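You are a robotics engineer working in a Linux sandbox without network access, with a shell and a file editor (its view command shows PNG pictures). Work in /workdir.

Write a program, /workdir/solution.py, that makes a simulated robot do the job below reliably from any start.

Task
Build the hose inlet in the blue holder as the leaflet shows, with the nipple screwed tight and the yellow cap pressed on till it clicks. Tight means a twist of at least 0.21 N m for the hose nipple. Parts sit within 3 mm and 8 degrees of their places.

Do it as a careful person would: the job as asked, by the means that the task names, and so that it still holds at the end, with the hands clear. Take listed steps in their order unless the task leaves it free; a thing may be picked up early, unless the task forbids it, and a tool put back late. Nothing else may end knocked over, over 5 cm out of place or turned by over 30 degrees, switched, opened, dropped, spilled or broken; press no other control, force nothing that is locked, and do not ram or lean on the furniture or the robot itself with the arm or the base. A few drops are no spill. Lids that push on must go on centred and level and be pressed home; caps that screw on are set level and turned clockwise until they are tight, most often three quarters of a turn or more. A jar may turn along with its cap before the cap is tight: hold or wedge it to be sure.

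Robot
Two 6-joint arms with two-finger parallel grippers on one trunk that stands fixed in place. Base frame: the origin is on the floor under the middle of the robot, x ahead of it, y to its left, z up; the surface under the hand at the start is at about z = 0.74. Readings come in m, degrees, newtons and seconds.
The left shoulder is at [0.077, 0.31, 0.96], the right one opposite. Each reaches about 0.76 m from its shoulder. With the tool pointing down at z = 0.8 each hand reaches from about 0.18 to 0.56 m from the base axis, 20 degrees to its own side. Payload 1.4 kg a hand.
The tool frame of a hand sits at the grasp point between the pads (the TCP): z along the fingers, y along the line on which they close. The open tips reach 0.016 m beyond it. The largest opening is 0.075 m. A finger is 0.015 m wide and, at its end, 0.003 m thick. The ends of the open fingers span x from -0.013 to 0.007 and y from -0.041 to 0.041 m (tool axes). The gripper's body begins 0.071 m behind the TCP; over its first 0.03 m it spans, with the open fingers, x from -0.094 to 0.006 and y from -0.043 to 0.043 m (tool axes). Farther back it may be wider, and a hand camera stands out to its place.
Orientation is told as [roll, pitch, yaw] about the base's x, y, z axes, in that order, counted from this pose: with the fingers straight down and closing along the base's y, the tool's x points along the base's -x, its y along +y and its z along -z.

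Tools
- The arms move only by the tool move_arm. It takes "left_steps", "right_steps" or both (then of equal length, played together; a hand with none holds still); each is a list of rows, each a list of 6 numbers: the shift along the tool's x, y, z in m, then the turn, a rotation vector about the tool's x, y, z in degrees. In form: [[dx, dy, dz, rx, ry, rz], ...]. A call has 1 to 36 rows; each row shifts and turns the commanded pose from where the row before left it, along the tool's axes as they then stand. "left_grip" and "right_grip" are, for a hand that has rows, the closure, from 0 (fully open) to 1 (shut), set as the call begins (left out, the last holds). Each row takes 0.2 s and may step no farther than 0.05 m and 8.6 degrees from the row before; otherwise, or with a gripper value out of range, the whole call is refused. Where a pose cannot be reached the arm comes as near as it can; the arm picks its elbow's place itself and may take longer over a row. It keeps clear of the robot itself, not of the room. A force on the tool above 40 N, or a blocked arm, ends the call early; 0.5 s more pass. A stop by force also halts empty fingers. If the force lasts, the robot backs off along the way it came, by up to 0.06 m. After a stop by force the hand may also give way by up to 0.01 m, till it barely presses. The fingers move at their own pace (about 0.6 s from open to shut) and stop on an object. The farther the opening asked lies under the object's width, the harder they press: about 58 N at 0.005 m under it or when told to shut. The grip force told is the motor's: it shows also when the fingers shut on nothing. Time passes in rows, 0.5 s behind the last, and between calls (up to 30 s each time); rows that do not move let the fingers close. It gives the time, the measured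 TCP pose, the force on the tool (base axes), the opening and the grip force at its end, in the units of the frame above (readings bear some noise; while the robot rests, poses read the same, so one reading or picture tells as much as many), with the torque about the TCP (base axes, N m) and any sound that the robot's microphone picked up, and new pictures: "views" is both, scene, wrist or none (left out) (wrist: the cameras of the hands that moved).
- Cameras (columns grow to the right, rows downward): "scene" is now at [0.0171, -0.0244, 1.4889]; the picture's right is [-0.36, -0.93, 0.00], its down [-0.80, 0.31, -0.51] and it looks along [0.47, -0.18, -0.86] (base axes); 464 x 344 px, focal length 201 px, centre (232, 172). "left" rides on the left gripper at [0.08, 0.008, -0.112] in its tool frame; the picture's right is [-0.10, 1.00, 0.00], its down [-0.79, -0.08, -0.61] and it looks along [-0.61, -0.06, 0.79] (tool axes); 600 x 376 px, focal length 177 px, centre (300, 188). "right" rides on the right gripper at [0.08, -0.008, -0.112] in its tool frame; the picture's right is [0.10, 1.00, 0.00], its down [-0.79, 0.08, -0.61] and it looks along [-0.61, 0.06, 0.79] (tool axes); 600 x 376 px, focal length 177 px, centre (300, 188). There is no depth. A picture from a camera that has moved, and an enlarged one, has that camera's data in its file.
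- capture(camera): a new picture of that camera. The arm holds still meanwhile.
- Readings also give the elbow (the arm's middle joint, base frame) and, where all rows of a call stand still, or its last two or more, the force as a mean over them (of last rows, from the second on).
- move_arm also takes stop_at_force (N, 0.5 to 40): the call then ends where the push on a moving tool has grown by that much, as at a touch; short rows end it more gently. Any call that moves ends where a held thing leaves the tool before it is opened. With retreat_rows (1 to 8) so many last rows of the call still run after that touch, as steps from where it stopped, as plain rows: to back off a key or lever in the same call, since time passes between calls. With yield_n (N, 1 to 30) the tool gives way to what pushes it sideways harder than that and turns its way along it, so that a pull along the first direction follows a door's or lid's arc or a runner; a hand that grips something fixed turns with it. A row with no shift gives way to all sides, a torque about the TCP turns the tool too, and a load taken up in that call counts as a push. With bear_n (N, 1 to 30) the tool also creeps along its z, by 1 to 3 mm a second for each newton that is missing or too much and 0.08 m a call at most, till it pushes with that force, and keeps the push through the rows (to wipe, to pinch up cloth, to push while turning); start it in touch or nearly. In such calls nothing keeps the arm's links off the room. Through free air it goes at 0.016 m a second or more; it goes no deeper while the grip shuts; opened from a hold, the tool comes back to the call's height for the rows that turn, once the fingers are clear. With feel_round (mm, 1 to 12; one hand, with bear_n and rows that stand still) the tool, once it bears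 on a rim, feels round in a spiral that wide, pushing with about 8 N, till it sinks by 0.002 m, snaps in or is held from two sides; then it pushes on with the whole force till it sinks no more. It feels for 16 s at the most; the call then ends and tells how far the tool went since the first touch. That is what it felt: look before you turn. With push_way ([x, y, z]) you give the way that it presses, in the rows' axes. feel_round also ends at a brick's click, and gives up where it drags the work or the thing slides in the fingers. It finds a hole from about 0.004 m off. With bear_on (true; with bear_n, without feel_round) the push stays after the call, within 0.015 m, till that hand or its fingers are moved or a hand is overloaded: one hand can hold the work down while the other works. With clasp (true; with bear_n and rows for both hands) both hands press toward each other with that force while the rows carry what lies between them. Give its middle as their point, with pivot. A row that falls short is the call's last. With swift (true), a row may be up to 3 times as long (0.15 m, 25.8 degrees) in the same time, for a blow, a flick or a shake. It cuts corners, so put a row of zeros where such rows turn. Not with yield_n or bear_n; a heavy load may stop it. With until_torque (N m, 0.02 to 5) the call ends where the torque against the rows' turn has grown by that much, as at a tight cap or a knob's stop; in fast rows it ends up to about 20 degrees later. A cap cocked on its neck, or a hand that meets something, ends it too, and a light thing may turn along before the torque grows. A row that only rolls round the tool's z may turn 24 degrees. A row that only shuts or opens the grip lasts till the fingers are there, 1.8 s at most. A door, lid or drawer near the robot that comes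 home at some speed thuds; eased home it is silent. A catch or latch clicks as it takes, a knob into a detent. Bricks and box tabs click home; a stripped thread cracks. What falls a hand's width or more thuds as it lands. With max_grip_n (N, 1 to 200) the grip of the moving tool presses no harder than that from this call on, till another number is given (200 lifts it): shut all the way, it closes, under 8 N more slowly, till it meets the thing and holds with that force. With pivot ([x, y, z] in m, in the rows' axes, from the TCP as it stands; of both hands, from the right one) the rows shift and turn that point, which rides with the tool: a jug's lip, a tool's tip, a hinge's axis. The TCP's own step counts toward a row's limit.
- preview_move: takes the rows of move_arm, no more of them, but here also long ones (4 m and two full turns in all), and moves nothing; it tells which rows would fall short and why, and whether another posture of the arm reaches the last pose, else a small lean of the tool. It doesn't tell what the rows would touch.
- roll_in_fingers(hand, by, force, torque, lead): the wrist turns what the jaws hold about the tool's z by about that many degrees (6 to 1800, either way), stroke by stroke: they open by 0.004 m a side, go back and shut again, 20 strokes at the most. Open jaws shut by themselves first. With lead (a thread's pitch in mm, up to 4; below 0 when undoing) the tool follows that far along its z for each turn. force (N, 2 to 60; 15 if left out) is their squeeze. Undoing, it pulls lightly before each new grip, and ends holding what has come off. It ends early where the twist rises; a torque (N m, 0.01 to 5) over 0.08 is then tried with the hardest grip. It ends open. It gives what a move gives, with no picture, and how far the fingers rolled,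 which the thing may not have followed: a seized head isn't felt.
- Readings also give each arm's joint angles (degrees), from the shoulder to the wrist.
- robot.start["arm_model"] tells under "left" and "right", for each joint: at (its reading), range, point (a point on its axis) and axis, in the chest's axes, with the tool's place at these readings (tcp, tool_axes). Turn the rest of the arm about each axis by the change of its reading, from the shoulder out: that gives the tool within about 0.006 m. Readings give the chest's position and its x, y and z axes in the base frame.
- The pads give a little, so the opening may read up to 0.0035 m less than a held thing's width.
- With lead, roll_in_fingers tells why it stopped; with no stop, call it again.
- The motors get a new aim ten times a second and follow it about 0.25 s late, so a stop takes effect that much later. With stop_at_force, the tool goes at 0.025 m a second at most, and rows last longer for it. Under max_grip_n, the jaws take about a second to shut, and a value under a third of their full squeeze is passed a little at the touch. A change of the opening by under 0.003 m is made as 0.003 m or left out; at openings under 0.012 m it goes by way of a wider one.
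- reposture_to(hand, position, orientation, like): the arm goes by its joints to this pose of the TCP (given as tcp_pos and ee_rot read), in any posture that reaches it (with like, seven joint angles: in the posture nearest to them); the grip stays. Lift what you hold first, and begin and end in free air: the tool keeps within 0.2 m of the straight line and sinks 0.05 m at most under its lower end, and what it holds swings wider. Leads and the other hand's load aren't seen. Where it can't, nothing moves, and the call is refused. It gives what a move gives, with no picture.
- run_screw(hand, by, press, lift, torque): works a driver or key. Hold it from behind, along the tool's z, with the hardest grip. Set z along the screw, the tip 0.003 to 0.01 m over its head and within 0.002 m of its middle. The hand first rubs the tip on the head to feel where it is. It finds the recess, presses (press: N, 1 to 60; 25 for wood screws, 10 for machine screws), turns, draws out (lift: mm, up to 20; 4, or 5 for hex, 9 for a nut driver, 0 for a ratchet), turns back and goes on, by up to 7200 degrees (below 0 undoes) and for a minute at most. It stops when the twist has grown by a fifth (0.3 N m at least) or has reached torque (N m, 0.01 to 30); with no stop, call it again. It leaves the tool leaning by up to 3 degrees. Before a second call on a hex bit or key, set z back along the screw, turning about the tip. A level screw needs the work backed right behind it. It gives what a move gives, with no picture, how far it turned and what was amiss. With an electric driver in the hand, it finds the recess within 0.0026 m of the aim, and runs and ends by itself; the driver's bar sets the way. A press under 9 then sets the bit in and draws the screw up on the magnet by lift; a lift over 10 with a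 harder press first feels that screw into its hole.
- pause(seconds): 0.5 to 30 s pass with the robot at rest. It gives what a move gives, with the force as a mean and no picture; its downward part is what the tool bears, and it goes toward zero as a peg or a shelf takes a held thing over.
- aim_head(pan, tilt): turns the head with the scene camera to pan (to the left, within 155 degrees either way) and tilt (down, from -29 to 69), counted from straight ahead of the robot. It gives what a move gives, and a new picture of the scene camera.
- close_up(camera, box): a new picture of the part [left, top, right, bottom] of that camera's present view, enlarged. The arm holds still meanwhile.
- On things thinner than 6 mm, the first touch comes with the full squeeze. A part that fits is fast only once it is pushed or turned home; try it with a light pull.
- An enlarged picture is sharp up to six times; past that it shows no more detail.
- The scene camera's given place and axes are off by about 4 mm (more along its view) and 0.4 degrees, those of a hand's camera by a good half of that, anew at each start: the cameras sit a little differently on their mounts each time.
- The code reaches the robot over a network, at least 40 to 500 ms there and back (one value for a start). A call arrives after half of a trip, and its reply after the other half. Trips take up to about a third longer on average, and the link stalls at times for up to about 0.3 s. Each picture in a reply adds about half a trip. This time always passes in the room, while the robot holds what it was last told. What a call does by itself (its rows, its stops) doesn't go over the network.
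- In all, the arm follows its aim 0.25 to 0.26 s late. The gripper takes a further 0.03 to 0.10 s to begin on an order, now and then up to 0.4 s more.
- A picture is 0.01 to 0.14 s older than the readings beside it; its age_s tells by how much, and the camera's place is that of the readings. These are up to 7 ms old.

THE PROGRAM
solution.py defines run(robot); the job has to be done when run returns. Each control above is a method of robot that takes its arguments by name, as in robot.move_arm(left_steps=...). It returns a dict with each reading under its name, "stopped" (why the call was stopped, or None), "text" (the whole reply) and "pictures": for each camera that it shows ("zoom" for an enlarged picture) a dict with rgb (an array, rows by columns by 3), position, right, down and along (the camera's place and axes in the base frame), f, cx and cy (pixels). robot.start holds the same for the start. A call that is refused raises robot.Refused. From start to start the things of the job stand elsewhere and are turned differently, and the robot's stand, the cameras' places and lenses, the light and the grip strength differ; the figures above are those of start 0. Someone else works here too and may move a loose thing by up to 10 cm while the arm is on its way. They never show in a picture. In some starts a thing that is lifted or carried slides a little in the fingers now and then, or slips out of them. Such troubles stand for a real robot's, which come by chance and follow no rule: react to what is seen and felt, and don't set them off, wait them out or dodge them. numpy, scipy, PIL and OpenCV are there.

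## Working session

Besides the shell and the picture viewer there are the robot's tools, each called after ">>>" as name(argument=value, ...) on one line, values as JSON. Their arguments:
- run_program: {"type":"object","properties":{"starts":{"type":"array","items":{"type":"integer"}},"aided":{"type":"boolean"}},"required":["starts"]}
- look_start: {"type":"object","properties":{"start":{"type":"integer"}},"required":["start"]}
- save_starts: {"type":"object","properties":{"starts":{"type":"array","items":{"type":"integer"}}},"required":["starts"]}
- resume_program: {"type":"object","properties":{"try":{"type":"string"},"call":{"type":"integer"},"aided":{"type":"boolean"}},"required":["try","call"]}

Start 0 reads:
t: 0.0
left_tcp_pos: [0.2697, 0.4525, 0.9658]
left_ee_rot: [0.7, 0.1, 0.1]
left_wrist_force: [0.5, 0.1, 0.2]
left_moment: [0.04, 0.04, -0.02]
left_finger_gap: 0.075
left_gripper_force: 0.0
left_joint angles: [-30.7, 5.0, 0.0, 102.6, 72.1, 90.6, -30.6]
left_elbow: [0.0969, 0.322, 1.2229]
right_tcp_pos: [0.3111, -0.1212, 0.9659]
right_ee_rot: [-0.4, 0.0, 0.1]
right_wrist_force: [1.1, 0.4, 0.6]
right_moment: [-0.02, 0.02, 0.03]
right_finger_gap: 0.075
right_gripper_force: 0.1
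right_joint angles: [31.4, 16.2, 0.0, 89.2, 74.7, 90.3, 31.3]
right_elbow: [0.1399, -0.2511, 1.2131]
chest position: [0.0001, 0.0001, 0.96]
chest axes: [[1.0, -0.0002, 0.0], [0.0002, 1.0, 0.0], [0.0, 0.0, 1.0]]
head pan, tilt: [-21.1, 59.6]
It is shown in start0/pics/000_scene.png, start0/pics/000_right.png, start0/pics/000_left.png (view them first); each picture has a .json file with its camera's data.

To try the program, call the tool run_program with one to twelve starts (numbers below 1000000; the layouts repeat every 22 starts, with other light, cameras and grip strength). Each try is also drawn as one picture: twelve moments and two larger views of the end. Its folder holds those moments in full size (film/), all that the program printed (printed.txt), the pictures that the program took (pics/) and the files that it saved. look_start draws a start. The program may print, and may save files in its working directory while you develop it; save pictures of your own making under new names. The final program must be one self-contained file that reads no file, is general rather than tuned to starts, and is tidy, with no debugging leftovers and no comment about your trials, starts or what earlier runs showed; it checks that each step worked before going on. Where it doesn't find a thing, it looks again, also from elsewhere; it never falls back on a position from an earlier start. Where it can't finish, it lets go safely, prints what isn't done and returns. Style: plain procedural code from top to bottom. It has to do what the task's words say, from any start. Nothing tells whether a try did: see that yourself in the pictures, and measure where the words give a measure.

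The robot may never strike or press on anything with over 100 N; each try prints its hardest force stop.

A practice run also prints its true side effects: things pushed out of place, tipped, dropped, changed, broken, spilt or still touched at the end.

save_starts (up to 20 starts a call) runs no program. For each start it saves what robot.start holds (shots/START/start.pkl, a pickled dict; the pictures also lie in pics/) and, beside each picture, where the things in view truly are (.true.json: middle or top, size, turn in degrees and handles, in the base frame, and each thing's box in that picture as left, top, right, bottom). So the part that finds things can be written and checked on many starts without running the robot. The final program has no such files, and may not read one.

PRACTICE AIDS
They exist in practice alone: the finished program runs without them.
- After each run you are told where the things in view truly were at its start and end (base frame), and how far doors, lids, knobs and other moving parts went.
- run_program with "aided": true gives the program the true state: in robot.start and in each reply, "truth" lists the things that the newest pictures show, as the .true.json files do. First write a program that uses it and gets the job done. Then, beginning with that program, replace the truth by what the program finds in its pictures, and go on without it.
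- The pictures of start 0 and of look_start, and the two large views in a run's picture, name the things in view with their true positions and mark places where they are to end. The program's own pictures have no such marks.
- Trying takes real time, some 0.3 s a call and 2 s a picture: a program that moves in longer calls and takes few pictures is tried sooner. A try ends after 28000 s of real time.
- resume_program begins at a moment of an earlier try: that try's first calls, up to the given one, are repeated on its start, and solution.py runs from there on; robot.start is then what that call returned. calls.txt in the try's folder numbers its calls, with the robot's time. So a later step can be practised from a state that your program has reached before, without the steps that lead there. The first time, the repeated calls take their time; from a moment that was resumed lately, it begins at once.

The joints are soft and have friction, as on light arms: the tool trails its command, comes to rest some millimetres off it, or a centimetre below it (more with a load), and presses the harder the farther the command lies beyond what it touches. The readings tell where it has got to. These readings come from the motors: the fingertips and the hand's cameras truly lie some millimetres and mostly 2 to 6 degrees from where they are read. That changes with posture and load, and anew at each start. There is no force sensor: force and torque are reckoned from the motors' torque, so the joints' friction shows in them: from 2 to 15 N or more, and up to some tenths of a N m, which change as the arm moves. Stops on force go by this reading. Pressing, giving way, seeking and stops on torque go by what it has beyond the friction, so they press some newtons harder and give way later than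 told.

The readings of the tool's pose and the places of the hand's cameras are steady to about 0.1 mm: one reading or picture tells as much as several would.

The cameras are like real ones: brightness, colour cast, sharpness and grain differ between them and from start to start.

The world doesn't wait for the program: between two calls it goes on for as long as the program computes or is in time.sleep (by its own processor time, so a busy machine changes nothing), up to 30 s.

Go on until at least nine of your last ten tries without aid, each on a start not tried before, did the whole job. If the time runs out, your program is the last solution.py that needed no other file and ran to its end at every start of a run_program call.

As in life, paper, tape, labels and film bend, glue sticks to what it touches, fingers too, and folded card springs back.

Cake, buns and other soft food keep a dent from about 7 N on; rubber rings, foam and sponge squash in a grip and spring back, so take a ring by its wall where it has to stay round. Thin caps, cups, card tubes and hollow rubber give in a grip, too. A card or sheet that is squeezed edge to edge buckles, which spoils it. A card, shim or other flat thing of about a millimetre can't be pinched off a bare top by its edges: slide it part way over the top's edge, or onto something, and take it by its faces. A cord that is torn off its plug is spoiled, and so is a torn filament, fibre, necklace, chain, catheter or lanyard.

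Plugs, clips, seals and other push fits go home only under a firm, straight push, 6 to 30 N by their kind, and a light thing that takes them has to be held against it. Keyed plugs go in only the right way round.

```bash
cd /workdir; ls -laR . | head -50; cat start0/pics/*.json; nproc; free -g
```

```text
.:
total 16
drwxr-xr-x  4 agent agent 4096 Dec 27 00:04 .
drwxr-xr-x 22 root  root  4096 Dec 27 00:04 ..
drwxr-xr-x  2 agent agent 4096 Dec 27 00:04 pics
drwxr-xr-x  3 agent agent 4096 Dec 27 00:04 start0

./pics:
total 8
drwxr-xr-x 2 agent agent 4096 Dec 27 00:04 .
drwxr-xr-x 4 agent agent 4096 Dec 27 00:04 ..

./start0:
total 12
drwxr-xr-x 3 agent agent 4096 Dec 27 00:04 .
drwxr-xr-x 4 agent agent 4096 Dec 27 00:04 ..
drwxr-xr-x 2 agent agent 4096 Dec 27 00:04 pics

./start0/pics:
total 868
drwxr-xr-x 2 agent agent   4096 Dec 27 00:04 .
drwxr-xr-x 3 agent agent   4096 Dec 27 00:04 ..
-rw-r--r-- 1 agent agent    198 Jan  1  1970 000_left.json
-rw-r--r-- 1 agent agent 330404 Jan  1  1970 000_left.png
-rw-r--r-- 1 agent agent    198 Jan  1  1970 000_right.json
-rw-r--r-- 1 agent agent 292785 Jan  1  1970 000_right.png
-rw-r--r-- 1 agent agent    198 Jan  1  1970 000_scene.json
-rw-r--r-- 1 agent agent 238116 Jan  1  1970 000_scene.png
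{"position": [0.1904, 0.4583, 1.0787], "right": [0.0951, 0.9954, 0.0113], "down": [0.7883, -0.0823, 0.6099], "along": [0.608, -0.0491, -0.7924], "f": 177.0, "cx": 300.0, "cy": 188.0, "age_s": 0.034}{"position": [0.2315, -0.1283, 1.0773], "right": [-0.0995, 0.995, -0.0071], "down": [0.7868, 0.083, 0.6116], "along": [0.6092, 0.0553, -0.7911], "f": 177.0, "cx": 300.0, "cy": 188.0, "age_s": 0.043}{"position": [0.0171, -0.0244, 1.4889], "right": [-0.3599, -0.933, 0.0], "down": [-0.8049, 0.3105, -0.5058], "along": [0.4719, -0.182, -0.8627], "f": 200.9, "cx": 232.0, "cy": 172.0, "age_s": 0.026}2
               total        used        free      shared  buff/cache   available
Mem:               3           0           3           0           0           3
Swap:              0           0           0
```

View /workdir/start0/pics/000_scene.png

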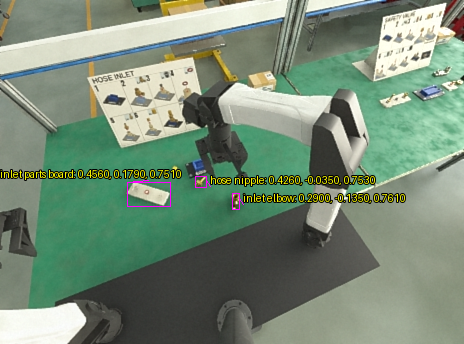

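View /workdir/start0/pics/000_right.png

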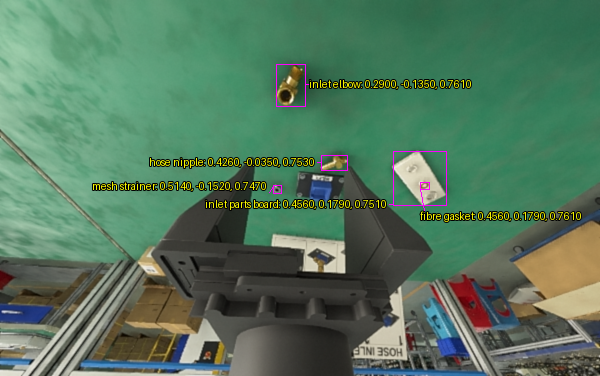

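View /workdir/start0/pics/000_left.png

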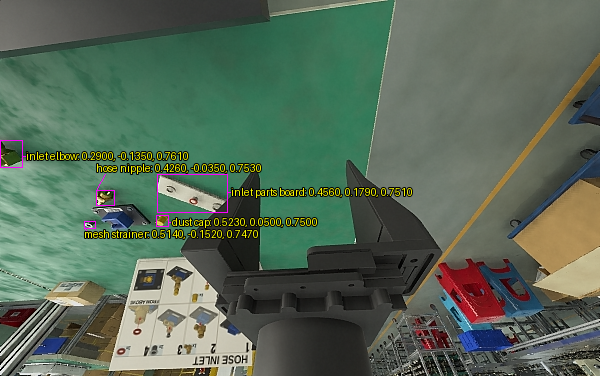

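>>> save_starts(starts=[0,1,2,3,4,5,6,7,8,9,10,11,12,13,14,15,16,17,18,19])

```text
shots/0: start.pkl, pics/000_scene.true.json, pics/000_right.true.json, pics/000_left.true.json
shots/1: start.pkl, pics/000_scene.true.json, pics/000_right.true.json, pics/000_left.true.json
shots/2: start.pkl, pics/000_scene.true.json, pics/000_right.true.json, pics/000_left.true.json
shots/3: start.pkl, pics/000_scene.true.json, pics/000_right.true.json, pics/000_left.true.json
shots/4: start.pkl, pics/000_scene.true.json, pics/000_right.true.json, pics/000_left.true.json
shots/5: start.pkl, pics/000_scene.true.json, pics/000_right.true.json, pics/000_left.true.json
shots/6: start.pkl, pics/000_scene.true.json, pics/000_right.true.json, pics/000_left.true.json
shots/7: start.pkl, pics/000_scene.true.json, pics/000_right.true.json, pics/000_left.true.json
shots/8: start.pkl, pics/000_scene.true.json, pics/000_right.true.json, pics/000_left.true.json
shots/9: start.pkl, pics/000_scene.true.json, pics/000_right.true.json, pics/000_left.true.json
shots/10: start.pkl, pics/000_scene.true.json, pics/000_right.true.json, pics/000_left.true.json
shots/11: start.pkl, pics/000_scene.true.json, pics/000_right.true.json, pics/000_left.true.json
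shots/12: start.pkl, pics/000_scene.true.json, pics/000_right.true.json, pics/000_left.true.json
shots/13: start.pkl, pics/000_scene.true.json, pics/000_right.true.json, pics/000_left.true.json
shots/14: start.pkl, pics/000_scene.true.json, pics/000_right.true.json, pics/000_left.true.json
shots/15: start.pkl, pics/000_scene.true.json, pics/000_right.true.json, pics/000_left.true.json
shots/16: start.pkl, pics/000_scene.true.json, pics/000_right.true.json, pics/000_left.true.json
shots/17: start.pkl, pics/000_scene.true.json, pics/000_right.true.json, pics/000_left.true.json
shots/18: start.pkl, pics/000_scene.true.json, pics/000_right.true.json, pics/000_left.true.json
shots/19: start.pkl, pics/000_scene.true.json, pics/000_right.true.json, pics/000_left.true.json
```

```bash
cd /workdir; cat > solution.py <<'E'
import numpy as np
from PIL import Image
def run(robot):
    s=robot.start
    print({k:v for k,v in s.items() if k not in('pictures',)})
    r=robot.aim_head(pan=10,tilt=40)
    print(r['text'])
    r=robot.aim_head(pan=-21.1,tilt=59.6)
    for box in [(80,50,210,150),(85,70,150,118),(140,55,205,105),(100,105,165,153),(145,95,210,143),(120,150,250,220),(170,150,230,195)]:
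        r=robot.close_up(camera='scene',box=list(box))
        print(r['text'], r['pictures']['zoom']['rgb'].shape)
E
```

```text
(no output)
```

>>> run_program(starts=[0], aided=true)

```text
start 0: the program ran to its end; ended at 4 s after 9 calls; force stops 0; side effects: none; picture: runs/002_start0/film.png
truly, at the start (base frame, m): inlet elbow middle [0.29, -0.135, 0.761], turned 155.0 degrees; mesh strainer middle [0.514, -0.152, 0.747], turned 26.0 degrees; fibre gasket middle [0.456, 0.179, 0.761], turned -129.0 degrees; hose nipple middle [0.426, -0.035, 0.753], turned 34.0 degrees; dust cap middle [0.523, 0.05, 0.75], turned -175.0 degrees; inlet parts board middle [0.456, 0.179, 0.751], turned -129.0 degrees
truly, at the end (base frame, m): inlet elbow middle [0.29, -0.135, 0.761], turned 155.0 degrees; mesh strainer middle [0.514, -0.152, 0.747], turned 26.0 degrees; fibre gasket middle [0.456, 0.179, 0.761], turned -129.0 degrees; hose nipple middle [0.426, -0.035, 0.753], turned 34.0 degrees; dust cap middle [0.523, 0.05, 0.75], turned -175.0 degrees; inlet parts board middle [0.456, 0.179, 0.751], turned -129.0 degrees
[[-148.0, 173.0], [-88.0, 118.0], [0.0, 0.0], [2.0, 175.0], [-88.0, 88.0], [2.0, 178.0], [-118.0, 118.0]], 'point': [[0.06, 0.3, -0.0409], [0.0772, 0.3102, 0.0], [0.0772, 0.3102, 0.0], [0.0971, 0.322, 0.263], [0.3135, 0.4505, 0.2461], [0.3478, 0.4708, 0.1723], [0.3138, 0.4511, 0.1368]], 'axis': [[0.0, 0.0, -1.0], [-0.5105, 0.8599, 0.0], [0.0, 0.0, 0.0], [-0.5105, 0.8599, 0.0], [-0.5105, 0.8599, 0.0], [0.8599, 0.5105, 0.0052], [0.0011, -0.0122, 0.9999]], 'slides': [False, False, False, False, False, False, False], 'tcp': [0.2696, 0.4526, 0.0058], 'tool_axes': [[-1.0, -0.0025, 0.0011], [-0.0025, 0.9999, 0.0122],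 [-0.0011, 0.0122, -0.9999]]}, 'right': {'at': [31.41, 16.25, 0.0, 89.18, 74.75, 90.34, 31.27], 'range': [[-148.0, 173.0], [-88.0, 118.0], [0.0, 0.0], [2.0, 175.0], [-88.0, 88.0], [2.0, 178.0], [-118.0, 118.0]], 'point': [[0.06, -0.3, -0.0409], [0.0771, -0.2896, 0.0], [0.0771, -0.2896, 0.0], [0.1401, -0.2511, 0.2535], [0.3553, -0.1197, 0.2461], [0.3888, -0.0992, 0.172], [0.3551, -0.12, 0.1368]], 'axis': [[0.0, 0.0, 1.0], [-0.5212, 0.8534, 0.0], [0.0, 0.0, 0.0], [-0.5212, 0.8534, 0.0], [-0.5212, 0.8534, 0.0], [-0.8534, -0.5212, 0.0031], [0.0004, -0.0066, -1.0]], 'slides': [False, False, False, False, False, False, False], 'tcp': [0.3112, -0.121, 0.0058], 'tool_axes': [[-1.0, -0.0025, -0.0004], [-0.0025, 1.0, -0.0066], [0.0004, -0.0066, -1.0]]}}}
t: 1.4
left_tcp_pos: [0.2696, 0.4526, 0.9658]
left_ee_rot: [0.7, 0.1, 0.1]
left_wrist_force: [0.3, 0.4, -1.2]
left_moment: [0.01, -0.01, 0.0]
left_finger_gap: 0.075
left_gripper_force: 0.1
left_joint angles: [-30.7, 5.0, 0.0, 102.6, 72.1, 90.6, -30.6]
left_elbow: [0.0969, 0.322, 1.2229]
right_tcp_pos: [0.3111, -0.1211, 0.9659]
right_ee_rot: [-0.4, 0.0, 0.2]
right_wrist_force: [0.1, 0.7, 0.5]
right_moment: [0.0, 0.0, 0.04]
right_finger_gap: 0.075
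right_gripper_force: 0.2
right_joint angles: [31.4, 16.2, 0.0, 89.2, 74.7, 90.3, 31.3]
right_elbow: [0.1399, -0.2511, 1.2131]
chest position: [0.0001, 0.0001, 0.96]
chest axes: [[1.0, 0.0, 0.0], [0.0, 1.0, 0.0], [0.0, 0.0, 1.0]]
head pan, tilt: [10.0, 39.9]
3.44 times; it has an f, cx and cy of its own (344, 464, 3)
7.14 times; it has an f, cx and cy of its own (344, 464, 3)
6.88 times; it has an f, cx and cy of its own (344, 464, 3)
7.14 times; it has an f, cx and cy of its own (344, 464, 3)
7.14 times; it has an f, cx and cy of its own (344, 464, 3)
3.57 times; it has an f, cx and cy of its own (344, 464, 3)
7.64 times; it has an f, cx and cy of its own (344, 464, 3)
```

```bash
cd /workdir; ls -R runs | head -60; cat runs/002_start0/calls.txt; head -c 5000 runs/002_start0/printed.txt; echo; cat shots/0/pics/000_right.true.json
```

```text
runs:
002_start0

runs/002_start0:
calls.txt
film
film.png
pics
printed.txt
solution.py

runs/002_start0/film:
00_0s.png
01_0s.png
02_1s.png
03_1s.png
04_1s.png
05_1s.png
06_3s.png
07_3s.png
08_3s.png
09_3s.png
10_4s.png
11_4s.png

runs/002_start0/pics:
000_left.json
000_left.png
000_right.json
000_right.png
000_scene.json
000_scene.png
001_scene.json
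001_scene.png
002_scene.json
002_scene.png
003_zoom.json
003_zoom.png
004_zoom.json
004_zoom.png
005_zoom.json
005_zoom.png
006_zoom.json
006_zoom.png
007_zoom.json
007_zoom.png
008_zoom.json
008_zoom.png
009_zoom.json
009_zoom.png
1 1.4 s aim_head
2 2.9 s aim_head
3 3.0 s close_up
4 3.1 s close_up
5 3.2 s close_up
6 3.3 s close_up
7 3.5 s close_up
8 3.6 s close_up
9 3.7 s close_up
{'stopped': None, 'text': 't: 0.0\nleft_tcp_pos: [0.2697, 0.4525, 0.9658]\nleft_ee_rot: [0.7, 0.1, 0.1]\nleft_wrist_force: [0.5, 0.1, 0.2]\nleft_moment: [0.04, 0.04, -0.02]\nleft_finger_gap: 0.075\nleft_gripper_force: 0.0\nleft_joint angles: [-30.7, 5.0, 0.0, 102.6, 72.1, 90.6, -30.6]\nleft_elbow: [0.0969, 0.322, 1.2229]\nright_tcp_pos: [0.3111, -0.1212, 0.9659]\nright_ee_rot: [-0.4, 0.0, 0.1]\nright_wrist_force: [1.1, 0.4, 0.6]\nright_moment: [-0.02, 0.02, 0.03]\nright_finger_gap: 0.075\nright_gripper_force: 0.1\nright_joint angles: [31.4, 16.2, 0.0, 89.2, 74.7, 90.3, 31.3]\nright_elbow: [0.1399, -0.2511, 1.2131]\nchest position: [0.0001, 0.0001, 0.96]\nchest axes: [[1.0, -0.0002, 0.0], [0.0002, 1.0, 0.0], [0.0, 0.0, 1.0]]\nhead pan, tilt: [-21.1, 59.6]', 't': 0.0, 'left_tcp_pos': [0.2697, 0.4525, 0.9658], 'left_ee_rot': [0.7, 0.1, 0.1], 'left_wrist_force': [0.5, 0.1, 0.2], 'left_moment': [0.04, 0.04, -0.02], 'left_finger_gap': 0.075, 'left_gripper_force': 0.0, 'left_joint angles': [-30.7, 5.0, 0.0, 102.6, 72.1, 90.6, -30.6], 'left_elbow': [0.0969, 0.322, 1.2229], 'right_tcp_pos': [0.3111, -0.1212, 0.9659], 'right_ee_rot': [-0.4, 0.0, 0.1], 'right_wrist_force': [1.1, 0.4, 0.6], 'right_moment': [-0.02, 0.02, 0.03], 'right_finger_gap': 0.075, 'right_gripper_force': 0.1, 'right_joint angles': [31.4, 16.2, 0.0, 89.2, 74.7, 90.3, 31.3], 'right_elbow': [0.1399, -0.2511, 1.2131], 'chest position': [0.0001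, 0.0001, 0.96], 'chest axes': [[1.0, -0.0002, 0.0], [0.0002, 1.0, 0.0], [0.0, 0.0, 1.0]], 'head pan, tilt': [-21.1, 59.6], 'truth': [{'name': 'inlet elbow', 'centre': [0.29, -0.135, 0.761], 'size': [0.051, 0.026, 0.042], 'yaw': 155.0, 'tilt': 0, 'foot_top_z': [0.74, 0.782]}, {'name': 'mesh strainer', 'centre': [0.514, -0.152, 0.747], 'size': [0.018, 0.017, 0.014], 'yaw': 26.0, 'tilt': 0, 'foot_top_z': [0.74, 0.754]}, {'name': 'fibre gasket', 'centre': [0.456, 0.179, 0.761], 'size': [0.018, 0.017, 0.003], 'yaw': -129.0, 'tilt': 0, 'foot_top_z': [0.76, 0.763]}, {'name': 'hose nipple', 'centre': [0.426, -0.035, 0.753], 'size': [0.03, 0.026, 0.052], 'yaw': 34.0, 'tilt': 90, 'foot_top_z': [0.74, 0.766]}, {'name': 'dust cap', 'centre': [0.523, 0.05, 0.75], 'size': [0.02, 0.019, 0.021], 'yaw': -175.0, 'tilt': 0, 'foot_top_z': [0.74, 0.761]}, {'name': 'inlet parts board', 'centre': [0.456, 0.179, 0.751], 'size': [0.165, 0.056, 0.022], 'yaw': -129.0, 'tilt': 0, 'foot_top_z': [0.74, 0.762]}], 'arm_model': {'left': {'at': [-30.69, 5.02, 0.0, 102.58, 72.09, 90.63, -30.55], 'range': [[-148.0, 173.0], [-88.0, 118.0], [0.0, 0.0], [2.0, 175.0], [-88.0, 88.0], [2.0, 178.0], [-118.0, 118.0]], 'point': [[0.06, 0.3, -0.0409], [0.0772, 0.3102, 0.0], [0.0772, 0.3102, 0.0], [0.0971, 0.322, 0.263], [0.3135, 0.4505, 0.2461], [0.3478, 0.4708, 0.1723], [0.3138, 0.4511, 0.1368]], 'axis': [[0.0, 0.0, -1.0], [-0.5105, 0.8599, 0.0], [0.0, 0.0, 0.0], [-0.5105, 0.8599, 0.0], [-0.5105, 0.8599, 0.0], [0.8599, 0.5105, 0.0052], [0.0011, -0.0122, 0.9999]], 'slides': [False, False, False, False, False, False, False], 'tcp': [0.2696, 0.4526, 0.0058], 'tool_axes': [[-1.0, -0.0025, 0.0011], [-0.0025, 0.9999, 0.0122], [-0.0011, 0.0122, -0.9999]]}, 'right': {'at': [31.41, 16.25, 0.0, 89.18, 74.75, 90.34, 31.27],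 'range': [[-148.0, 173.0], [-88.0, 118.0], [0.0, 0.0], [2.0, 175.0], [-88.0, 88.0], [2.0, 178.0], [-118.0, 118.0]], 'point': [[0.06, -0.3, -0.0409], [0.0771, -0.2896, 0.0], [0.0771, -0.2896, 0.0], [0.1401, -0.2511, 0.2535], [0.3553, -0.1197, 0.2461], [0.3888, -0.0992, 0.172], [0.3551, -0.12, 0.1368]], 'axis': [[0.0, 0.0, 1.0], [-0.5212, 0.8534, 0.0], [0.0, 0.0, 0.0], [-0.5212, 0.8534, 0.0], [-0.5212, 0.8534, 0.0], [-0.8534, -0.5212, 0.0031], [0.0004, -0.0066, -1.0]], 'slides': [False, False, False, False, False, False, False], 'tcp': [0.3112, -0.121, 0.0058], 'tool_axes': [[-1.0, -0.0025, -0.0004], [-0.0025, 1.0, -0.0066], [0.0004, -0.0066, -1.0]]}}}
t: 1.4
left_tcp_pos: [0.2696, 0.4526, 0.9658]
left_ee_rot: [0.7, 0.1, 0.1]
left_wrist_force: [0.3, 0.4, -1.2]
left_moment: [0.01, -0.01, 0.0]
left_finger_gap: 0.075
left_gripper_force: 0.1
left_joint angles: [-30.7, 5.0, 0.0, 102.6, 72.1, 90.6, -30.6]
left_elbow: [0.0969, 0.322, 1.2229]
right_tcp_pos: [0.3111, -0.1211, 0.9659]
right_ee_rot: [-0.4, 0.0, 0.2]
right_wrist_force: [0.1, 0.7, 0.5]
right_moment: [0.0, 0.0, 0.04]
right_finger_gap: 0.075
right_gripper_force: 0.2
right_joint angles: [31.4, 16.2, 0.0, 89.2, 74.7, 90.3, 31.3]
right_elbow: [0.1399, -0.2511, 1.2131]
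chest position: [0.0001, 0.0001, 0.96]
chest axes: [[1.0, 0.0, 0.0], [0.0, 1.0, 0.0], [0.0, 0.0, 1.0]]
head pan, tilt: [10.0, 39.9]
3.44 times; it has an f, cx and cy of its own (344, 464, 3)
7.14 times; it has an f, cx and cy of its own (344, 464, 3)
6.88 times; it has an f, cx and cy of its own (344, 464, 3)
7.14 times; it has an f, cx and cy of its own (344, 464, 3)
7.14 times; it has an f, cx and cy of its own (344, 464, 3)
3.57 times; it has an f, cx and cy of its own (344, 464, 3)
7.64 times; it has an f, cx and cy of its own (344
{"time_s": 0.0, "things": [{"name": "inlet elbow", "centre": [0.29, -0.135, 0.761], "size": [0.051, 0.026, 0.042], "yaw": 155.0, "tilt": 0, "foot_top_z": [0.74, 0.782], "box": [276, 64, 305, 106]}, {"name": "mesh strainer", "centre": [0.514, -0.152, 0.747], "size": [0.018, 0.017, 0.014], "yaw": 26.0, "tilt": 0, "foot_top_z": [0.74, 0.754], "box": [273, 185, 281, 193]}, {"name": "fibre gasket", "centre": [0.456, 0.179, 0.761], "size": [0.018, 0.017, 0.003], "yaw": -129.0, "tilt": 0, "foot_top_z": [0.76, 0.763], "box": [420, 182, 429, 189]}, {"name": "hose nipple", "centre": [0.426, -0.035, 0.753], "size": [0.03, 0.026, 0.052], "yaw": 34.0, "tilt": 90, "foot_top_z": [0.74, 0.766], "box": [321, 155, 347, 170]}, {"name": "dust cap", "centre": [0.523, 0.05, 0.75], "size": [0.02, 0.019, 0.021], "yaw": -175.0, "tilt": 0, "foot_top_z": [0.74, 0.761]}, {"name": "inlet parts board", "centre": [0.456, 0.179, 0.751], "size": [0.165, 0.056, 0.022], "yaw": -129.0, "tilt": 0, "foot_top_z": [0.74, 0.762], "box": [393, 151, 446, 205]}]}
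```

```bash
cd /workdir; cat > mont.py <<'E'
import sys
from PIL import Image
def mont(files,out,cols=3,scale=1.0):
    ims=[Image.open(f).convert('RGB') for f in files]
    ims=[i.resize((int(i.width*scale),int(i.height*scale)),Image.LANCZOS) for i in ims]
    w=max(i.width for i in ims);h=max(i.height for i in ims)
    rows=(len(ims)+cols-1)//cols
    M=Image.new('RGB',(w*cols,h*rows))
    for k,i in enumerate(ims): M.paste(i,((k%cols)*w,(k//cols)*h))
    M.save(out)
if __name__=='__main__':
    mont(sys.argv[4:],sys.argv[1],int(sys.argv[2]),float(sys.argv[3]))
E
python3 mont.py /tmp/m.png 3 1.2 runs/002_start0/pics/00[1345678]_*.png runs/002_start0/pics/009_*.png
```

```text
(no output)
```

View /tmp/m.png

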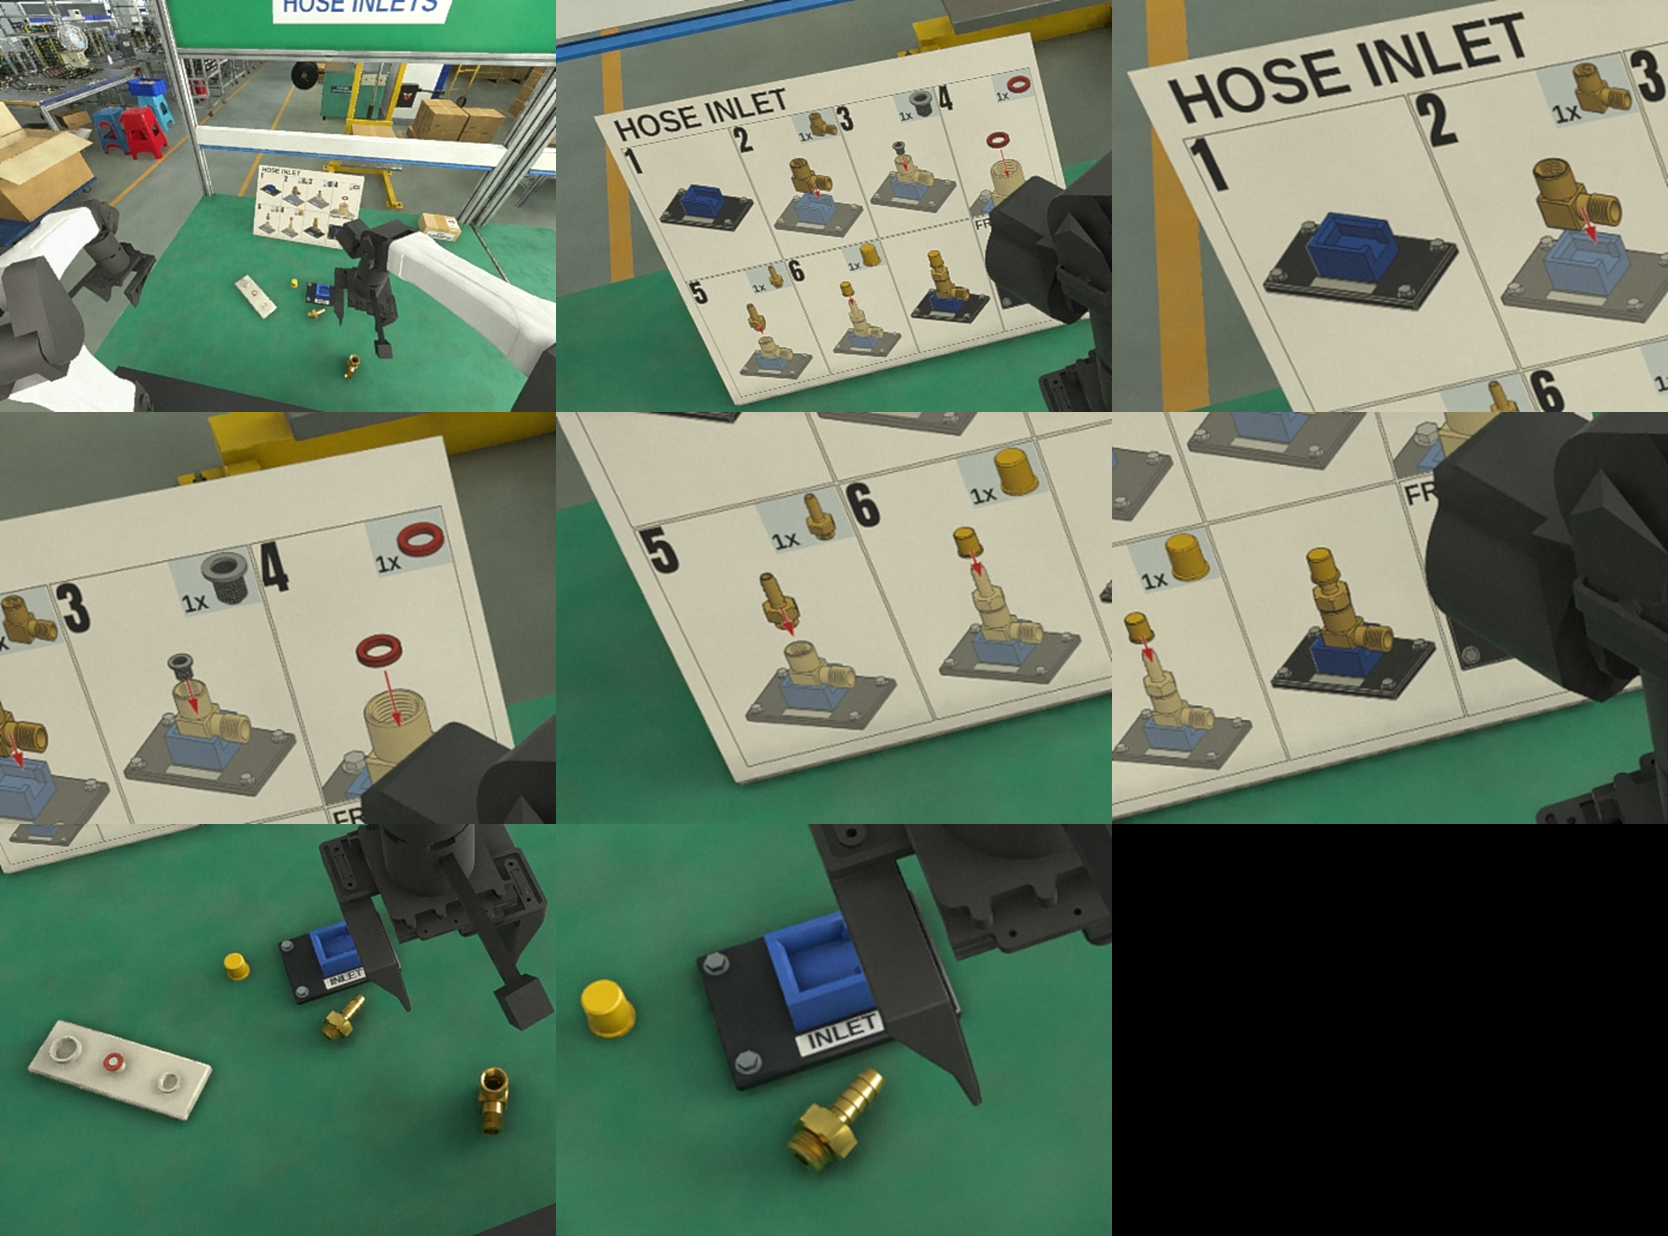

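View /workdir/runs/002_start0/film.png

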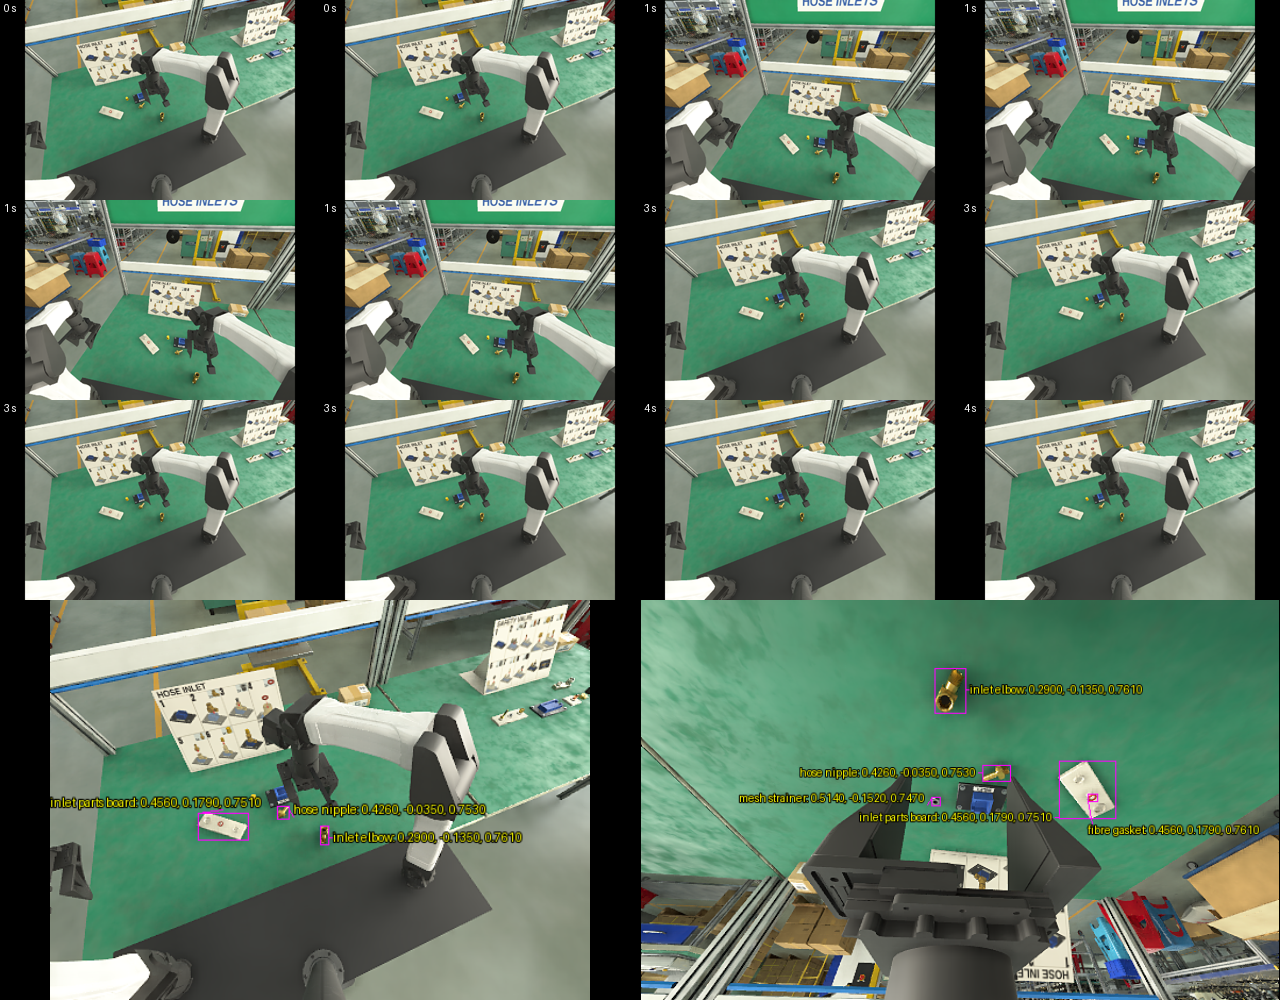

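```bash
cd /workdir; python3 - <<'E'
import json,glob,pickle
for s in range(20):
    T={}
    for f in glob.glob(f'shots/{s}/pics/*.true.json'):
        for t in json.load(open(f))['things']: T[t['name']]=t
    st=pickle.load(open(f'shots/{s}/start.pkl','rb'))
    print(s, st['left_tcp_pos'], st['right_tcp_pos'], st['head pan, tilt'], [ (k,round(p['f'],1)) for k,p in st['pictures'].items()])
    for n,t in sorted(T.items()): print('    ',n,t['centre'],t['size'],t['yaw'],t['tilt'],t['foot_top_z'])
E
python3 mont.py /tmp/m.png 4 1 shots/{0..11}/pics/000_scene.png
```

```text
0 [0.2697, 0.4525, 0.9658] [0.3111, -0.1212, 0.9659] [-21.1, 59.6] [('scene', 200.9), ('right', 177.0), ('left', 177.0)]
     dust cap [0.523, 0.05, 0.75] [0.02, 0.019, 0.021] -175.0 0 [0.74, 0.761]
     fibre gasket [0.456, 0.179, 0.761] [0.018, 0.017, 0.003] -129.0 0 [0.76, 0.763]
     hose nipple [0.426, -0.035, 0.753] [0.03, 0.026, 0.052] 34.0 90 [0.74, 0.766]
     inlet elbow [0.29, -0.135, 0.761] [0.051, 0.026, 0.042] 155.0 0 [0.74, 0.782]
     inlet parts board [0.456, 0.179, 0.751] [0.165, 0.056, 0.022] -129.0 0 [0.74, 0.762]
     mesh strainer [0.514, -0.152, 0.747] [0.018, 0.017, 0.014] 26.0 0 [0.74, 0.754]
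1 [0.3319, 0.2138, 0.9904] [0.265, -0.0651, 1.0161] [5.6, 59.3] [('scene', 182.5), ('right', 177.0), ('left', 177.0)]
     dust cap [0.329, 0.039, 0.75] [0.02, 0.019, 0.021] -76.0 0 [0.74, 0.761]
     fibre gasket [0.453, 0.225, 0.761] [0.018, 0.017, 0.003] -93.0 0 [0.76, 0.763]
     hose nipple [0.592, 0.094, 0.753] [0.03, 0.026, 0.052] 118.0 90 [0.74, 0.766]
     inlet elbow [0.436, -0.133, 0.761] [0.051, 0.026, 0.042] 6.0 0 [0.74, 0.782]
     inlet parts board [0.453, 0.225, 0.751] [0.165, 0.056, 0.022] -93.0 0 [0.74, 0.762]
2 [0.3462, 0.1924, 0.9662] [0.2641, -0.4611, 0.9646] [4.5, 58.5] [('scene', 213.7), ('right', 177.0), ('left', 177.0)]
     dust cap [0.6, -0.017, 0.75] [0.02, 0.019, 0.021] -152.0 0 [0.74, 0.761]
     fibre gasket [0.354, 0.09, 0.761] [0.018, 0.017, 0.003] -91.0 0 [0.76, 0.763]
     hose nipple [0.574, 0.178, 0.753] [0.03, 0.026, 0.052] 48.0 90 [0.74, 0.766]
     inlet elbow [0.512, -0.115, 0.761] [0.051, 0.026, 0.042] 78.0 0 [0.74, 0.782]
     inlet parts board [0.354, 0.09, 0.751] [0.165, 0.056, 0.022] -91.0 0 [0.74, 0.762]
     mesh strainer [0.571, -0.092, 0.747] [0.018, 0.017, 0.014] 23.0 0 [0.74, 0.754]
3 [0.2805, 0.4339, 0.9873] [0.3452, -0.2482, 0.966] [-17.2, 67.1] [('scene', 187.1), ('right', 177.0), ('left', 177.0)]
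     dust cap [0.497, -0.227, 0.75] [0.02, 0.019, 0.021] -169.0 0 [0.74, 0.761]
     fibre gasket [0.435, 0.068, 0.761] [0.018, 0.017, 0.003] -124.0 0 [0.76, 0.763]
     hose nipple [0.498, 0.104, 0.756] [0.03, 0.026, 0.052] -151.0 80 [0.738, 0.773]
     inlet elbow [0.666, -0.138, 0.761] [0.051, 0.026, 0.042] -6.0 0 [0.74, 0.782]
     inlet parts board [0.434, 0.068, 0.751] [0.165, 0.056, 0.022] -124.0 0 [0.74, 0.762]
     mesh strainer [0.461, -0.112, 0.747] [0.018, 0.017, 0.014] -88.0 0 [0.74, 0.754]
4 [0.2941, 0.1576, 1.0149] [0.3155, -0.1079, 0.9661] [7.4, 55.2] [('scene', 208.6), ('right', 177.0), ('left', 177.0)]
     dust cap [0.529, 0.101, 0.75] [0.02, 0.019, 0.021] 164.0 0 [0.74, 0.761]
     fibre gasket [0.531, 0.283, 0.761] [0.018, 0.017, 0.003] -62.0 0 [0.76, 0.763]
     hose nipple [0.587, 0.089, 0.753] [0.03, 0.026, 0.052] 131.0 90 [0.74, 0.766]
     inlet elbow [0.516, -0.06, 0.761] [0.051, 0.026, 0.042] -27.0 0 [0.74, 0.782]
     inlet parts board [0.531, 0.283, 0.751] [0.165, 0.056, 0.022] -62.0 0 [0.74, 0.762]
     mesh strainer [0.591, 0.021, 0.747] [0.018, 0.017, 0.014] 20.0 0 [0.74, 0.754]
5 [0.2696, 0.4528, 0.9658] [0.3486, -0.1863, 0.9656] [4.8, 57.4] [('scene', 236.3), ('right', 177.0), ('left', 177.0)]
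     dust cap [0.47, -0.248, 0.75] [0.02, 0.019, 0.021] -108.0 0 [0.74, 0.761]
     fibre gasket [0.45, 0.22, 0.761] [0.018, 0.017, 0.003] -128.0 0 [0.76, 0.763]
     hose nipple [0.596, -0.06, 0.753] [0.03, 0.026, 0.052] -25.0 90 [0.74, 0.766]
     inlet elbow [0.59, -0.183, 0.761] [0.051, 0.026, 0.042] -70.0 0 [0.74, 0.782]
     inlet parts board [0.45, 0.22, 0.751] [0.165, 0.056, 0.022] -128.0 0 [0.74, 0.762]
     mesh strainer [0.487, 0.106, 0.747] [0.018, 0.017, 0.014] -26.0 0 [0.74, 0.754]
6 [0.3175, 0.1068, 0.966] [0.3264, -0.2212, 1.0051] [-13.6, 57.9] [('scene', 173.5), ('right', 177.0), ('left', 177.0)]
     dust cap [0.344, -0.131, 0.75] [0.02, 0.019, 0.021] 37.0 0 [0.74, 0.761]
     fibre gasket [0.488, 0.174, 0.761] [0.018, 0.017, 0.003] -100.0 0 [0.76, 0.763]
     hose nipple [0.377, 0.125, 0.753] [0.03, 0.026, 0.052] 109.0 90 [0.74, 0.766]
     inlet elbow [0.637, -0.389, 0.761] [0.051, 0.026, 0.042] 169.0 0 [0.74, 0.782]
     inlet parts board [0.488, 0.174, 0.751] [0.165, 0.056, 0.022] -100.0 0 [0.74, 0.762]
     leaflet [0.695, -0.082, 0.873] [0.42, 0.193, 0.265] -91.0 0 [0.74, 1.005]
     mesh strainer [0.503, -0.161, 0.747] [0.018, 0.017, 0.014] -162.0 0 [0.74, 0.754]
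7 [0.2805, 0.4368, 0.9963] [0.3035, -0.1397, 0.9662] [-23.5, 64.7] [('scene', 196.2), ('right', 177.0), ('left', 177.0)]
     dust cap [0.497, -0.269, 0.75] [0.02, 0.019, 0.021] 65.0 0 [0.74, 0.761]
     hose nipple [0.613, 0.143, 0.753] [0.03, 0.026, 0.052] -175.0 90 [0.74, 0.766]
     inlet elbow [0.418, -0.336, 0.761] [0.051, 0.026, 0.042] -27.0 0 [0.74, 0.782]
     inlet parts board [0.527, 0.132, 0.751] [0.165, 0.056, 0.022] -88.0 0 [0.74, 0.762]
     leaflet [0.695, -0.146, 0.873] [0.42, 0.193, 0.265] -94.0 0 [0.74, 1.005]
     mesh strainer [0.334, 0.023, 0.747] [0.018, 0.017, 0.014] -176.0 0 [0.74, 0.754]
8 [0.3108, 0.12, 0.9664] [0.3009, -0.1428, 1.0079] [-3.6, 56.5] [('scene', 181.2), ('right', 177.0), ('left', 177.0)]
     dust cap [0.529, -0.203, 0.75] [0.02, 0.019, 0.021] 31.0 0 [0.74, 0.761]
     fibre gasket [0.488, 0.128, 0.761] [0.018, 0.017, 0.003] -122.0 0 [0.76, 0.763]
     hose nipple [0.64, -0.013, 0.753] [0.03, 0.026, 0.052] -121.0 90 [0.74, 0.766]
     inlet elbow [0.594, -0.101, 0.761] [0.051, 0.026, 0.042] -180.0 0 [0.74, 0.782]
     inlet parts board [0.488, 0.128, 0.751] [0.165, 0.056, 0.022] -122.0 0 [0.74, 0.762]
     mesh strainer [0.394, -0.131, 0.747] [0.018, 0.017, 0.014] 85.0 0 [0.74, 0.754]
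9 [0.3162, 0.1043, 0.9662] [0.3336, -0.2081, 0.9863] [-18.6, 48.6] [('scene', 231.1), ('right', 177.0), ('left', 177.0)]
     dust cap [0.481, -0.151, 0.75] [0.02, 0.019, 0.021] 121.0 0 [0.74, 0.761]
     fibre gasket [0.389, 0.064, 0.761] [0.018, 0.017, 0.003] -91.0 0 [0.76, 0.763]
     hose nipple [0.442, 0.108, 0.753] [0.03, 0.026, 0.052] -128.0 90 [0.733, 0.772]
     inlet elbow [0.552, -0.409, 0.761] [0.051, 0.026, 0.042] 50.0 0 [0.74, 0.782]
     inlet parts board [0.389, 0.064, 0.751] [0.165, 0.056, 0.022] -91.0 0 [0.74, 0.762]
     mesh strainer [0.538, 0.152, 0.747] [0.018, 0.017, 0.014] -3.0 0 [0.74, 0.754]
10 [0.2697, 0.0449, 0.9666] [0.3275, -0.2191, 0.9658] [-14.1, 58.7] [('scene', 185.8), ('right', 177.0), ('left', 177.0)]
     dust cap [0.492, -0.385, 0.75] [0.02, 0.019, 0.021] -72.0 0 [0.74, 0.761]
     fibre gasket [0.375, -0.057, 0.761] [0.018, 0.017, 0.003] -117.0 0 [0.76, 0.763]
     hose nipple [0.582, -0.024, 0.753] [0.03, 0.026, 0.052] -10.0 90 [0.74, 0.766]
     inlet elbow [0.514, -0.085, 0.761] [0.051, 0.026, 0.042] -87.0 0 [0.74, 0.782]
     inlet parts board [0.375, -0.057, 0.751] [0.165, 0.056, 0.022] -117.0 0 [0.74, 0.762]
     mesh strainer [0.328, 0.061, 0.747] [0.018, 0.017, 0.014] -40.0 0 [0.74, 0.754]
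11 [0.3118, 0.1165, 0.966] [0.2428, -0.4832, 0.9642] [-3.6, 47.9] [('scene', 233.2), ('right', 177.0), ('left', 177.0)]
     dust cap [0.444, -0.211, 0.75] [0.02, 0.019, 0.021] -29.0 0 [0.74, 0.761]
     fibre gasket [0.397, 0.0, 0.761] [0.018, 0.017, 0.003] -122.0 0 [0.76, 0.763]
     hose nipple [0.451, 0.184, 0.753] [0.03, 0.026, 0.052] -21.0 90 [0.74, 0.766]
     inlet elbow [0.655, -0.065, 0.761] [0.051, 0.026, 0.042] 28.0 0 [0.74, 0.782]
     inlet parts board [0.397, 0.0, 0.751] [0.165, 0.056, 0.022] -122.0 0 [0.74, 0.762]
     mesh strainer [0.396, -0.119, 0.747] [0.018, 0.017, 0.014] -55.0 0 [0.74, 0.754]
12 [0.2691, 0.038, 0.966] [0.2792, -0.2788, 0.966] [-21.4, 61.1] [('scene', 185.2), ('right', 177.0), ('left', 177.0)]
     dust cap [0.392, -0.391, 0.75] [0.02, 0.019, 0.021] -19.0 0 [0.74, 0.761]
     fibre gasket [0.348, 0.035, 0.761] [0.018, 0.017, 0.003] -68.0 0 [0.76, 0.763]
     hose nipple [0.38, -0.161, 0.753] [0.03, 0.026, 0.052] 14.0 90 [0.74, 0.766]
     inlet elbow [0.312, -0.205, 0.761] [0.051, 0.026, 0.042] -32.0 0 [0.74, 0.782]
     inlet parts board [0.348, 0.035, 0.751] [0.165, 0.056, 0.022] -68.0 0 [0.74, 0.762]
     mesh strainer [0.563, -0.055, 0.747] [0.018, 0.017, 0.014] 0.0 0 [0.74, 0.754]
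13 [0.2672, 0.0568, 0.993] [0.3442, -0.1927, 0.9654] [-6.9, 61.4] [('scene', 174.6), ('right', 177.0), ('left', 177.0)]
     dust cap [0.395, -0.212, 0.75] [0.02, 0.019, 0.021] 171.0 0 [0.74, 0.761]
     fibre gasket [0.494, 0.149, 0.761] [0.018, 0.017, 0.003] -58.0 0 [0.76, 0.763]
     hose nipple [0.379, 0.046, 0.753] [0.03, 0.026, 0.052] -153.0 90 [0.74, 0.766]
     inlet elbow [0.368, -0.126, 0.761] [0.051, 0.026, 0.042] -156.0 0 [0.74, 0.782]
     inlet parts board [0.494, 0.149, 0.751] [0.165, 0.056, 0.022] -58.0 0 [0.74, 0.762]
     leaflet [0.71, -0.134, 0.873] [0.42, 0.193, 0.265] -100.0 0 [0.74, 1.005]
     mesh strainer [0.362, -0.068, 0.747] [0.018, 0.017, 0.014] -89.0 0 [0.74, 0.754]
14 [0.3257, 0.2228, 1.0008] [0.2563, -0.0921, 0.9985] [1.2, 62.7] [('scene', 211.2), ('right', 177.0), ('left', 177.0)]
     dust cap [0.334, -0.088, 0.75] [0.02, 0.019, 0.021] 31.0 0 [0.74, 0.761]
     fibre gasket [0.37, 0.231, 0.761] [0.018, 0.017, 0.003] -102.0 0 [0.76, 0.763]
     hose nipple [0.34, 0.329, 0.752] [0.03, 0.026, 0.052] -130.0 106 [0.731, 0.774]
     inlet elbow [0.47, -0.274, 0.761] [0.051, 0.026, 0.042] -81.0 0 [0.74, 0.782]
     inlet parts board [0.37, 0.231, 0.751] [0.165, 0.056, 0.022] -102.0 0 [0.74, 0.762]
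     mesh strainer [0.302, 0.078, 0.747] [0.018, 0.017, 0.014] 68.0 0 [0.74, 0.754]
15 [0.2571, 0.0908, 1.0143] [0.3137, -0.1109, 0.9661] [2.3, 59.3] [('scene', 209.9), ('right', 177.0), ('left', 177.0)]
     dust cap [0.458, -0.214, 0.75] [0.02, 0.019, 0.021] -129.0 0 [0.74, 0.761]
     fibre gasket [0.337, 0.251, 0.761] [0.018, 0.017, 0.003] -106.0 0 [0.76, 0.763]
     hose nipple [0.501, 0.036, 0.754] [0.03, 0.026, 0.052] -94.0 87 [0.74, 0.768]
     inlet elbow [0.4, -0.145, 0.761] [0.051, 0.026, 0.042] -104.0 0 [0.74, 0.782]
     inlet parts board [0.337, 0.251, 0.751] [0.165, 0.056, 0.022] -106.0 0 [0.74, 0.762]
     leaflet [0.725, 0.011, 0.873] [0.42, 0.193, 0.265] -78.0 0 [0.74, 1.005]
     mesh strainer [0.55, -0.044, 0.747] [0.018, 0.017, 0.014] -58.0 0 [0.74, 0.754]
16 [0.2678, 0.0484, 1.009] [0.349, -0.2846, 0.966] [-15.0, 57.9] [('scene', 175.6), ('right', 177.0), ('left', 177.0)]
     dust cap [0.415, -0.375, 0.75] [0.02, 0.019, 0.021] -7.0 0 [0.74, 0.761]
     fibre gasket [0.437, 0.074, 0.761] [0.018, 0.017, 0.003] -72.0 0 [0.76, 0.763]
     hose nipple [0.525, -0.102, 0.753] [0.03, 0.026, 0.052] -39.0 90 [0.74, 0.766]
     inlet elbow [0.443, -0.268, 0.761] [0.051, 0.026, 0.042] -36.0 0 [0.74, 0.782]
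     inlet parts board [0.437, 0.074, 0.751] [0.165, 0.056, 0.022] -72.0 0 [0.74, 0.762]
     mesh strainer [0.603, 0.02, 0.747] [0.018, 0.017, 0.014] -67.0 0 [0.74, 0.754]
17 [0.2708, 0.035, 0.9881] [0.3166, -0.3085, 1.0289] [-33.7, 54.0] [('scene', 184.6), ('right', 177.0), ('left', 177.0)]
     dust cap [0.549, -0.331, 0.75] [0.02, 0.019, 0.021] 155.0 0 [0.74, 0.761]
     hose nipple [0.441, -0.138, 0.753] [0.03, 0.026, 0.052] -16.0 90 [0.733, 0.772]
     inlet elbow [0.366, -0.215, 0.761] [0.051, 0.026, 0.042] 25.0 0 [0.74, 0.782]
     inlet parts board [0.551, 0.022, 0.751] [0.165, 0.056, 0.022] -81.0 0 [0.74, 0.762]
18 [0.3219, 0.0866, 0.9666] [0.3419, -0.1966, 0.9659] [-10.2, 54.4] [('scene', 187.7), ('right', 177.0), ('left', 177.0)]
     dust cap [0.546, -0.341, 0.75] [0.02, 0.019, 0.021] -118.0 0 [0.74, 0.761]
     fibre gasket [0.449, 0.07, 0.761] [0.018, 0.017, 0.003] -81.0 0 [0.76, 0.763]
     hose nipple [0.675, -0.01, 0.753] [0.03, 0.026, 0.052] 2.0 90 [0.74, 0.766]
     inlet elbow [0.446, -0.076, 0.761] [0.051, 0.026, 0.042] 88.0 0 [0.74, 0.782]
     inlet parts board [0.449, 0.07, 0.751] [0.165, 0.056, 0.022] -81.0 0 [0.74, 0.762]
     mesh strainer [0.503, -0.164, 0.747] [0.018, 0.017, 0.014] -69.0 0 [0.74, 0.754]
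19 [0.2825, 0.4294, 0.9637] [0.3229, -0.2277, 0.9661] [-15.5, 50.6] [('scene', 240.6), ('right', 177.0), ('left', 177.0)]
     dust cap [0.545, -0.134, 0.75] [0.02, 0.019, 0.021] -175.0 0 [0.74, 0.761]
     hose nipple [0.386, 0.109, 0.753] [0.03, 0.026, 0.052] -106.0 90 [0.74, 0.766]
     inlet elbow [0.545, -0.437, 0.761] [0.051, 0.026, 0.042] 146.0 0 [0.74, 0.782]
     mesh strainer [0.402, 0.012, 0.747] [0.018, 0.017, 0.014] 90.0 0 [0.74, 0.754]
```

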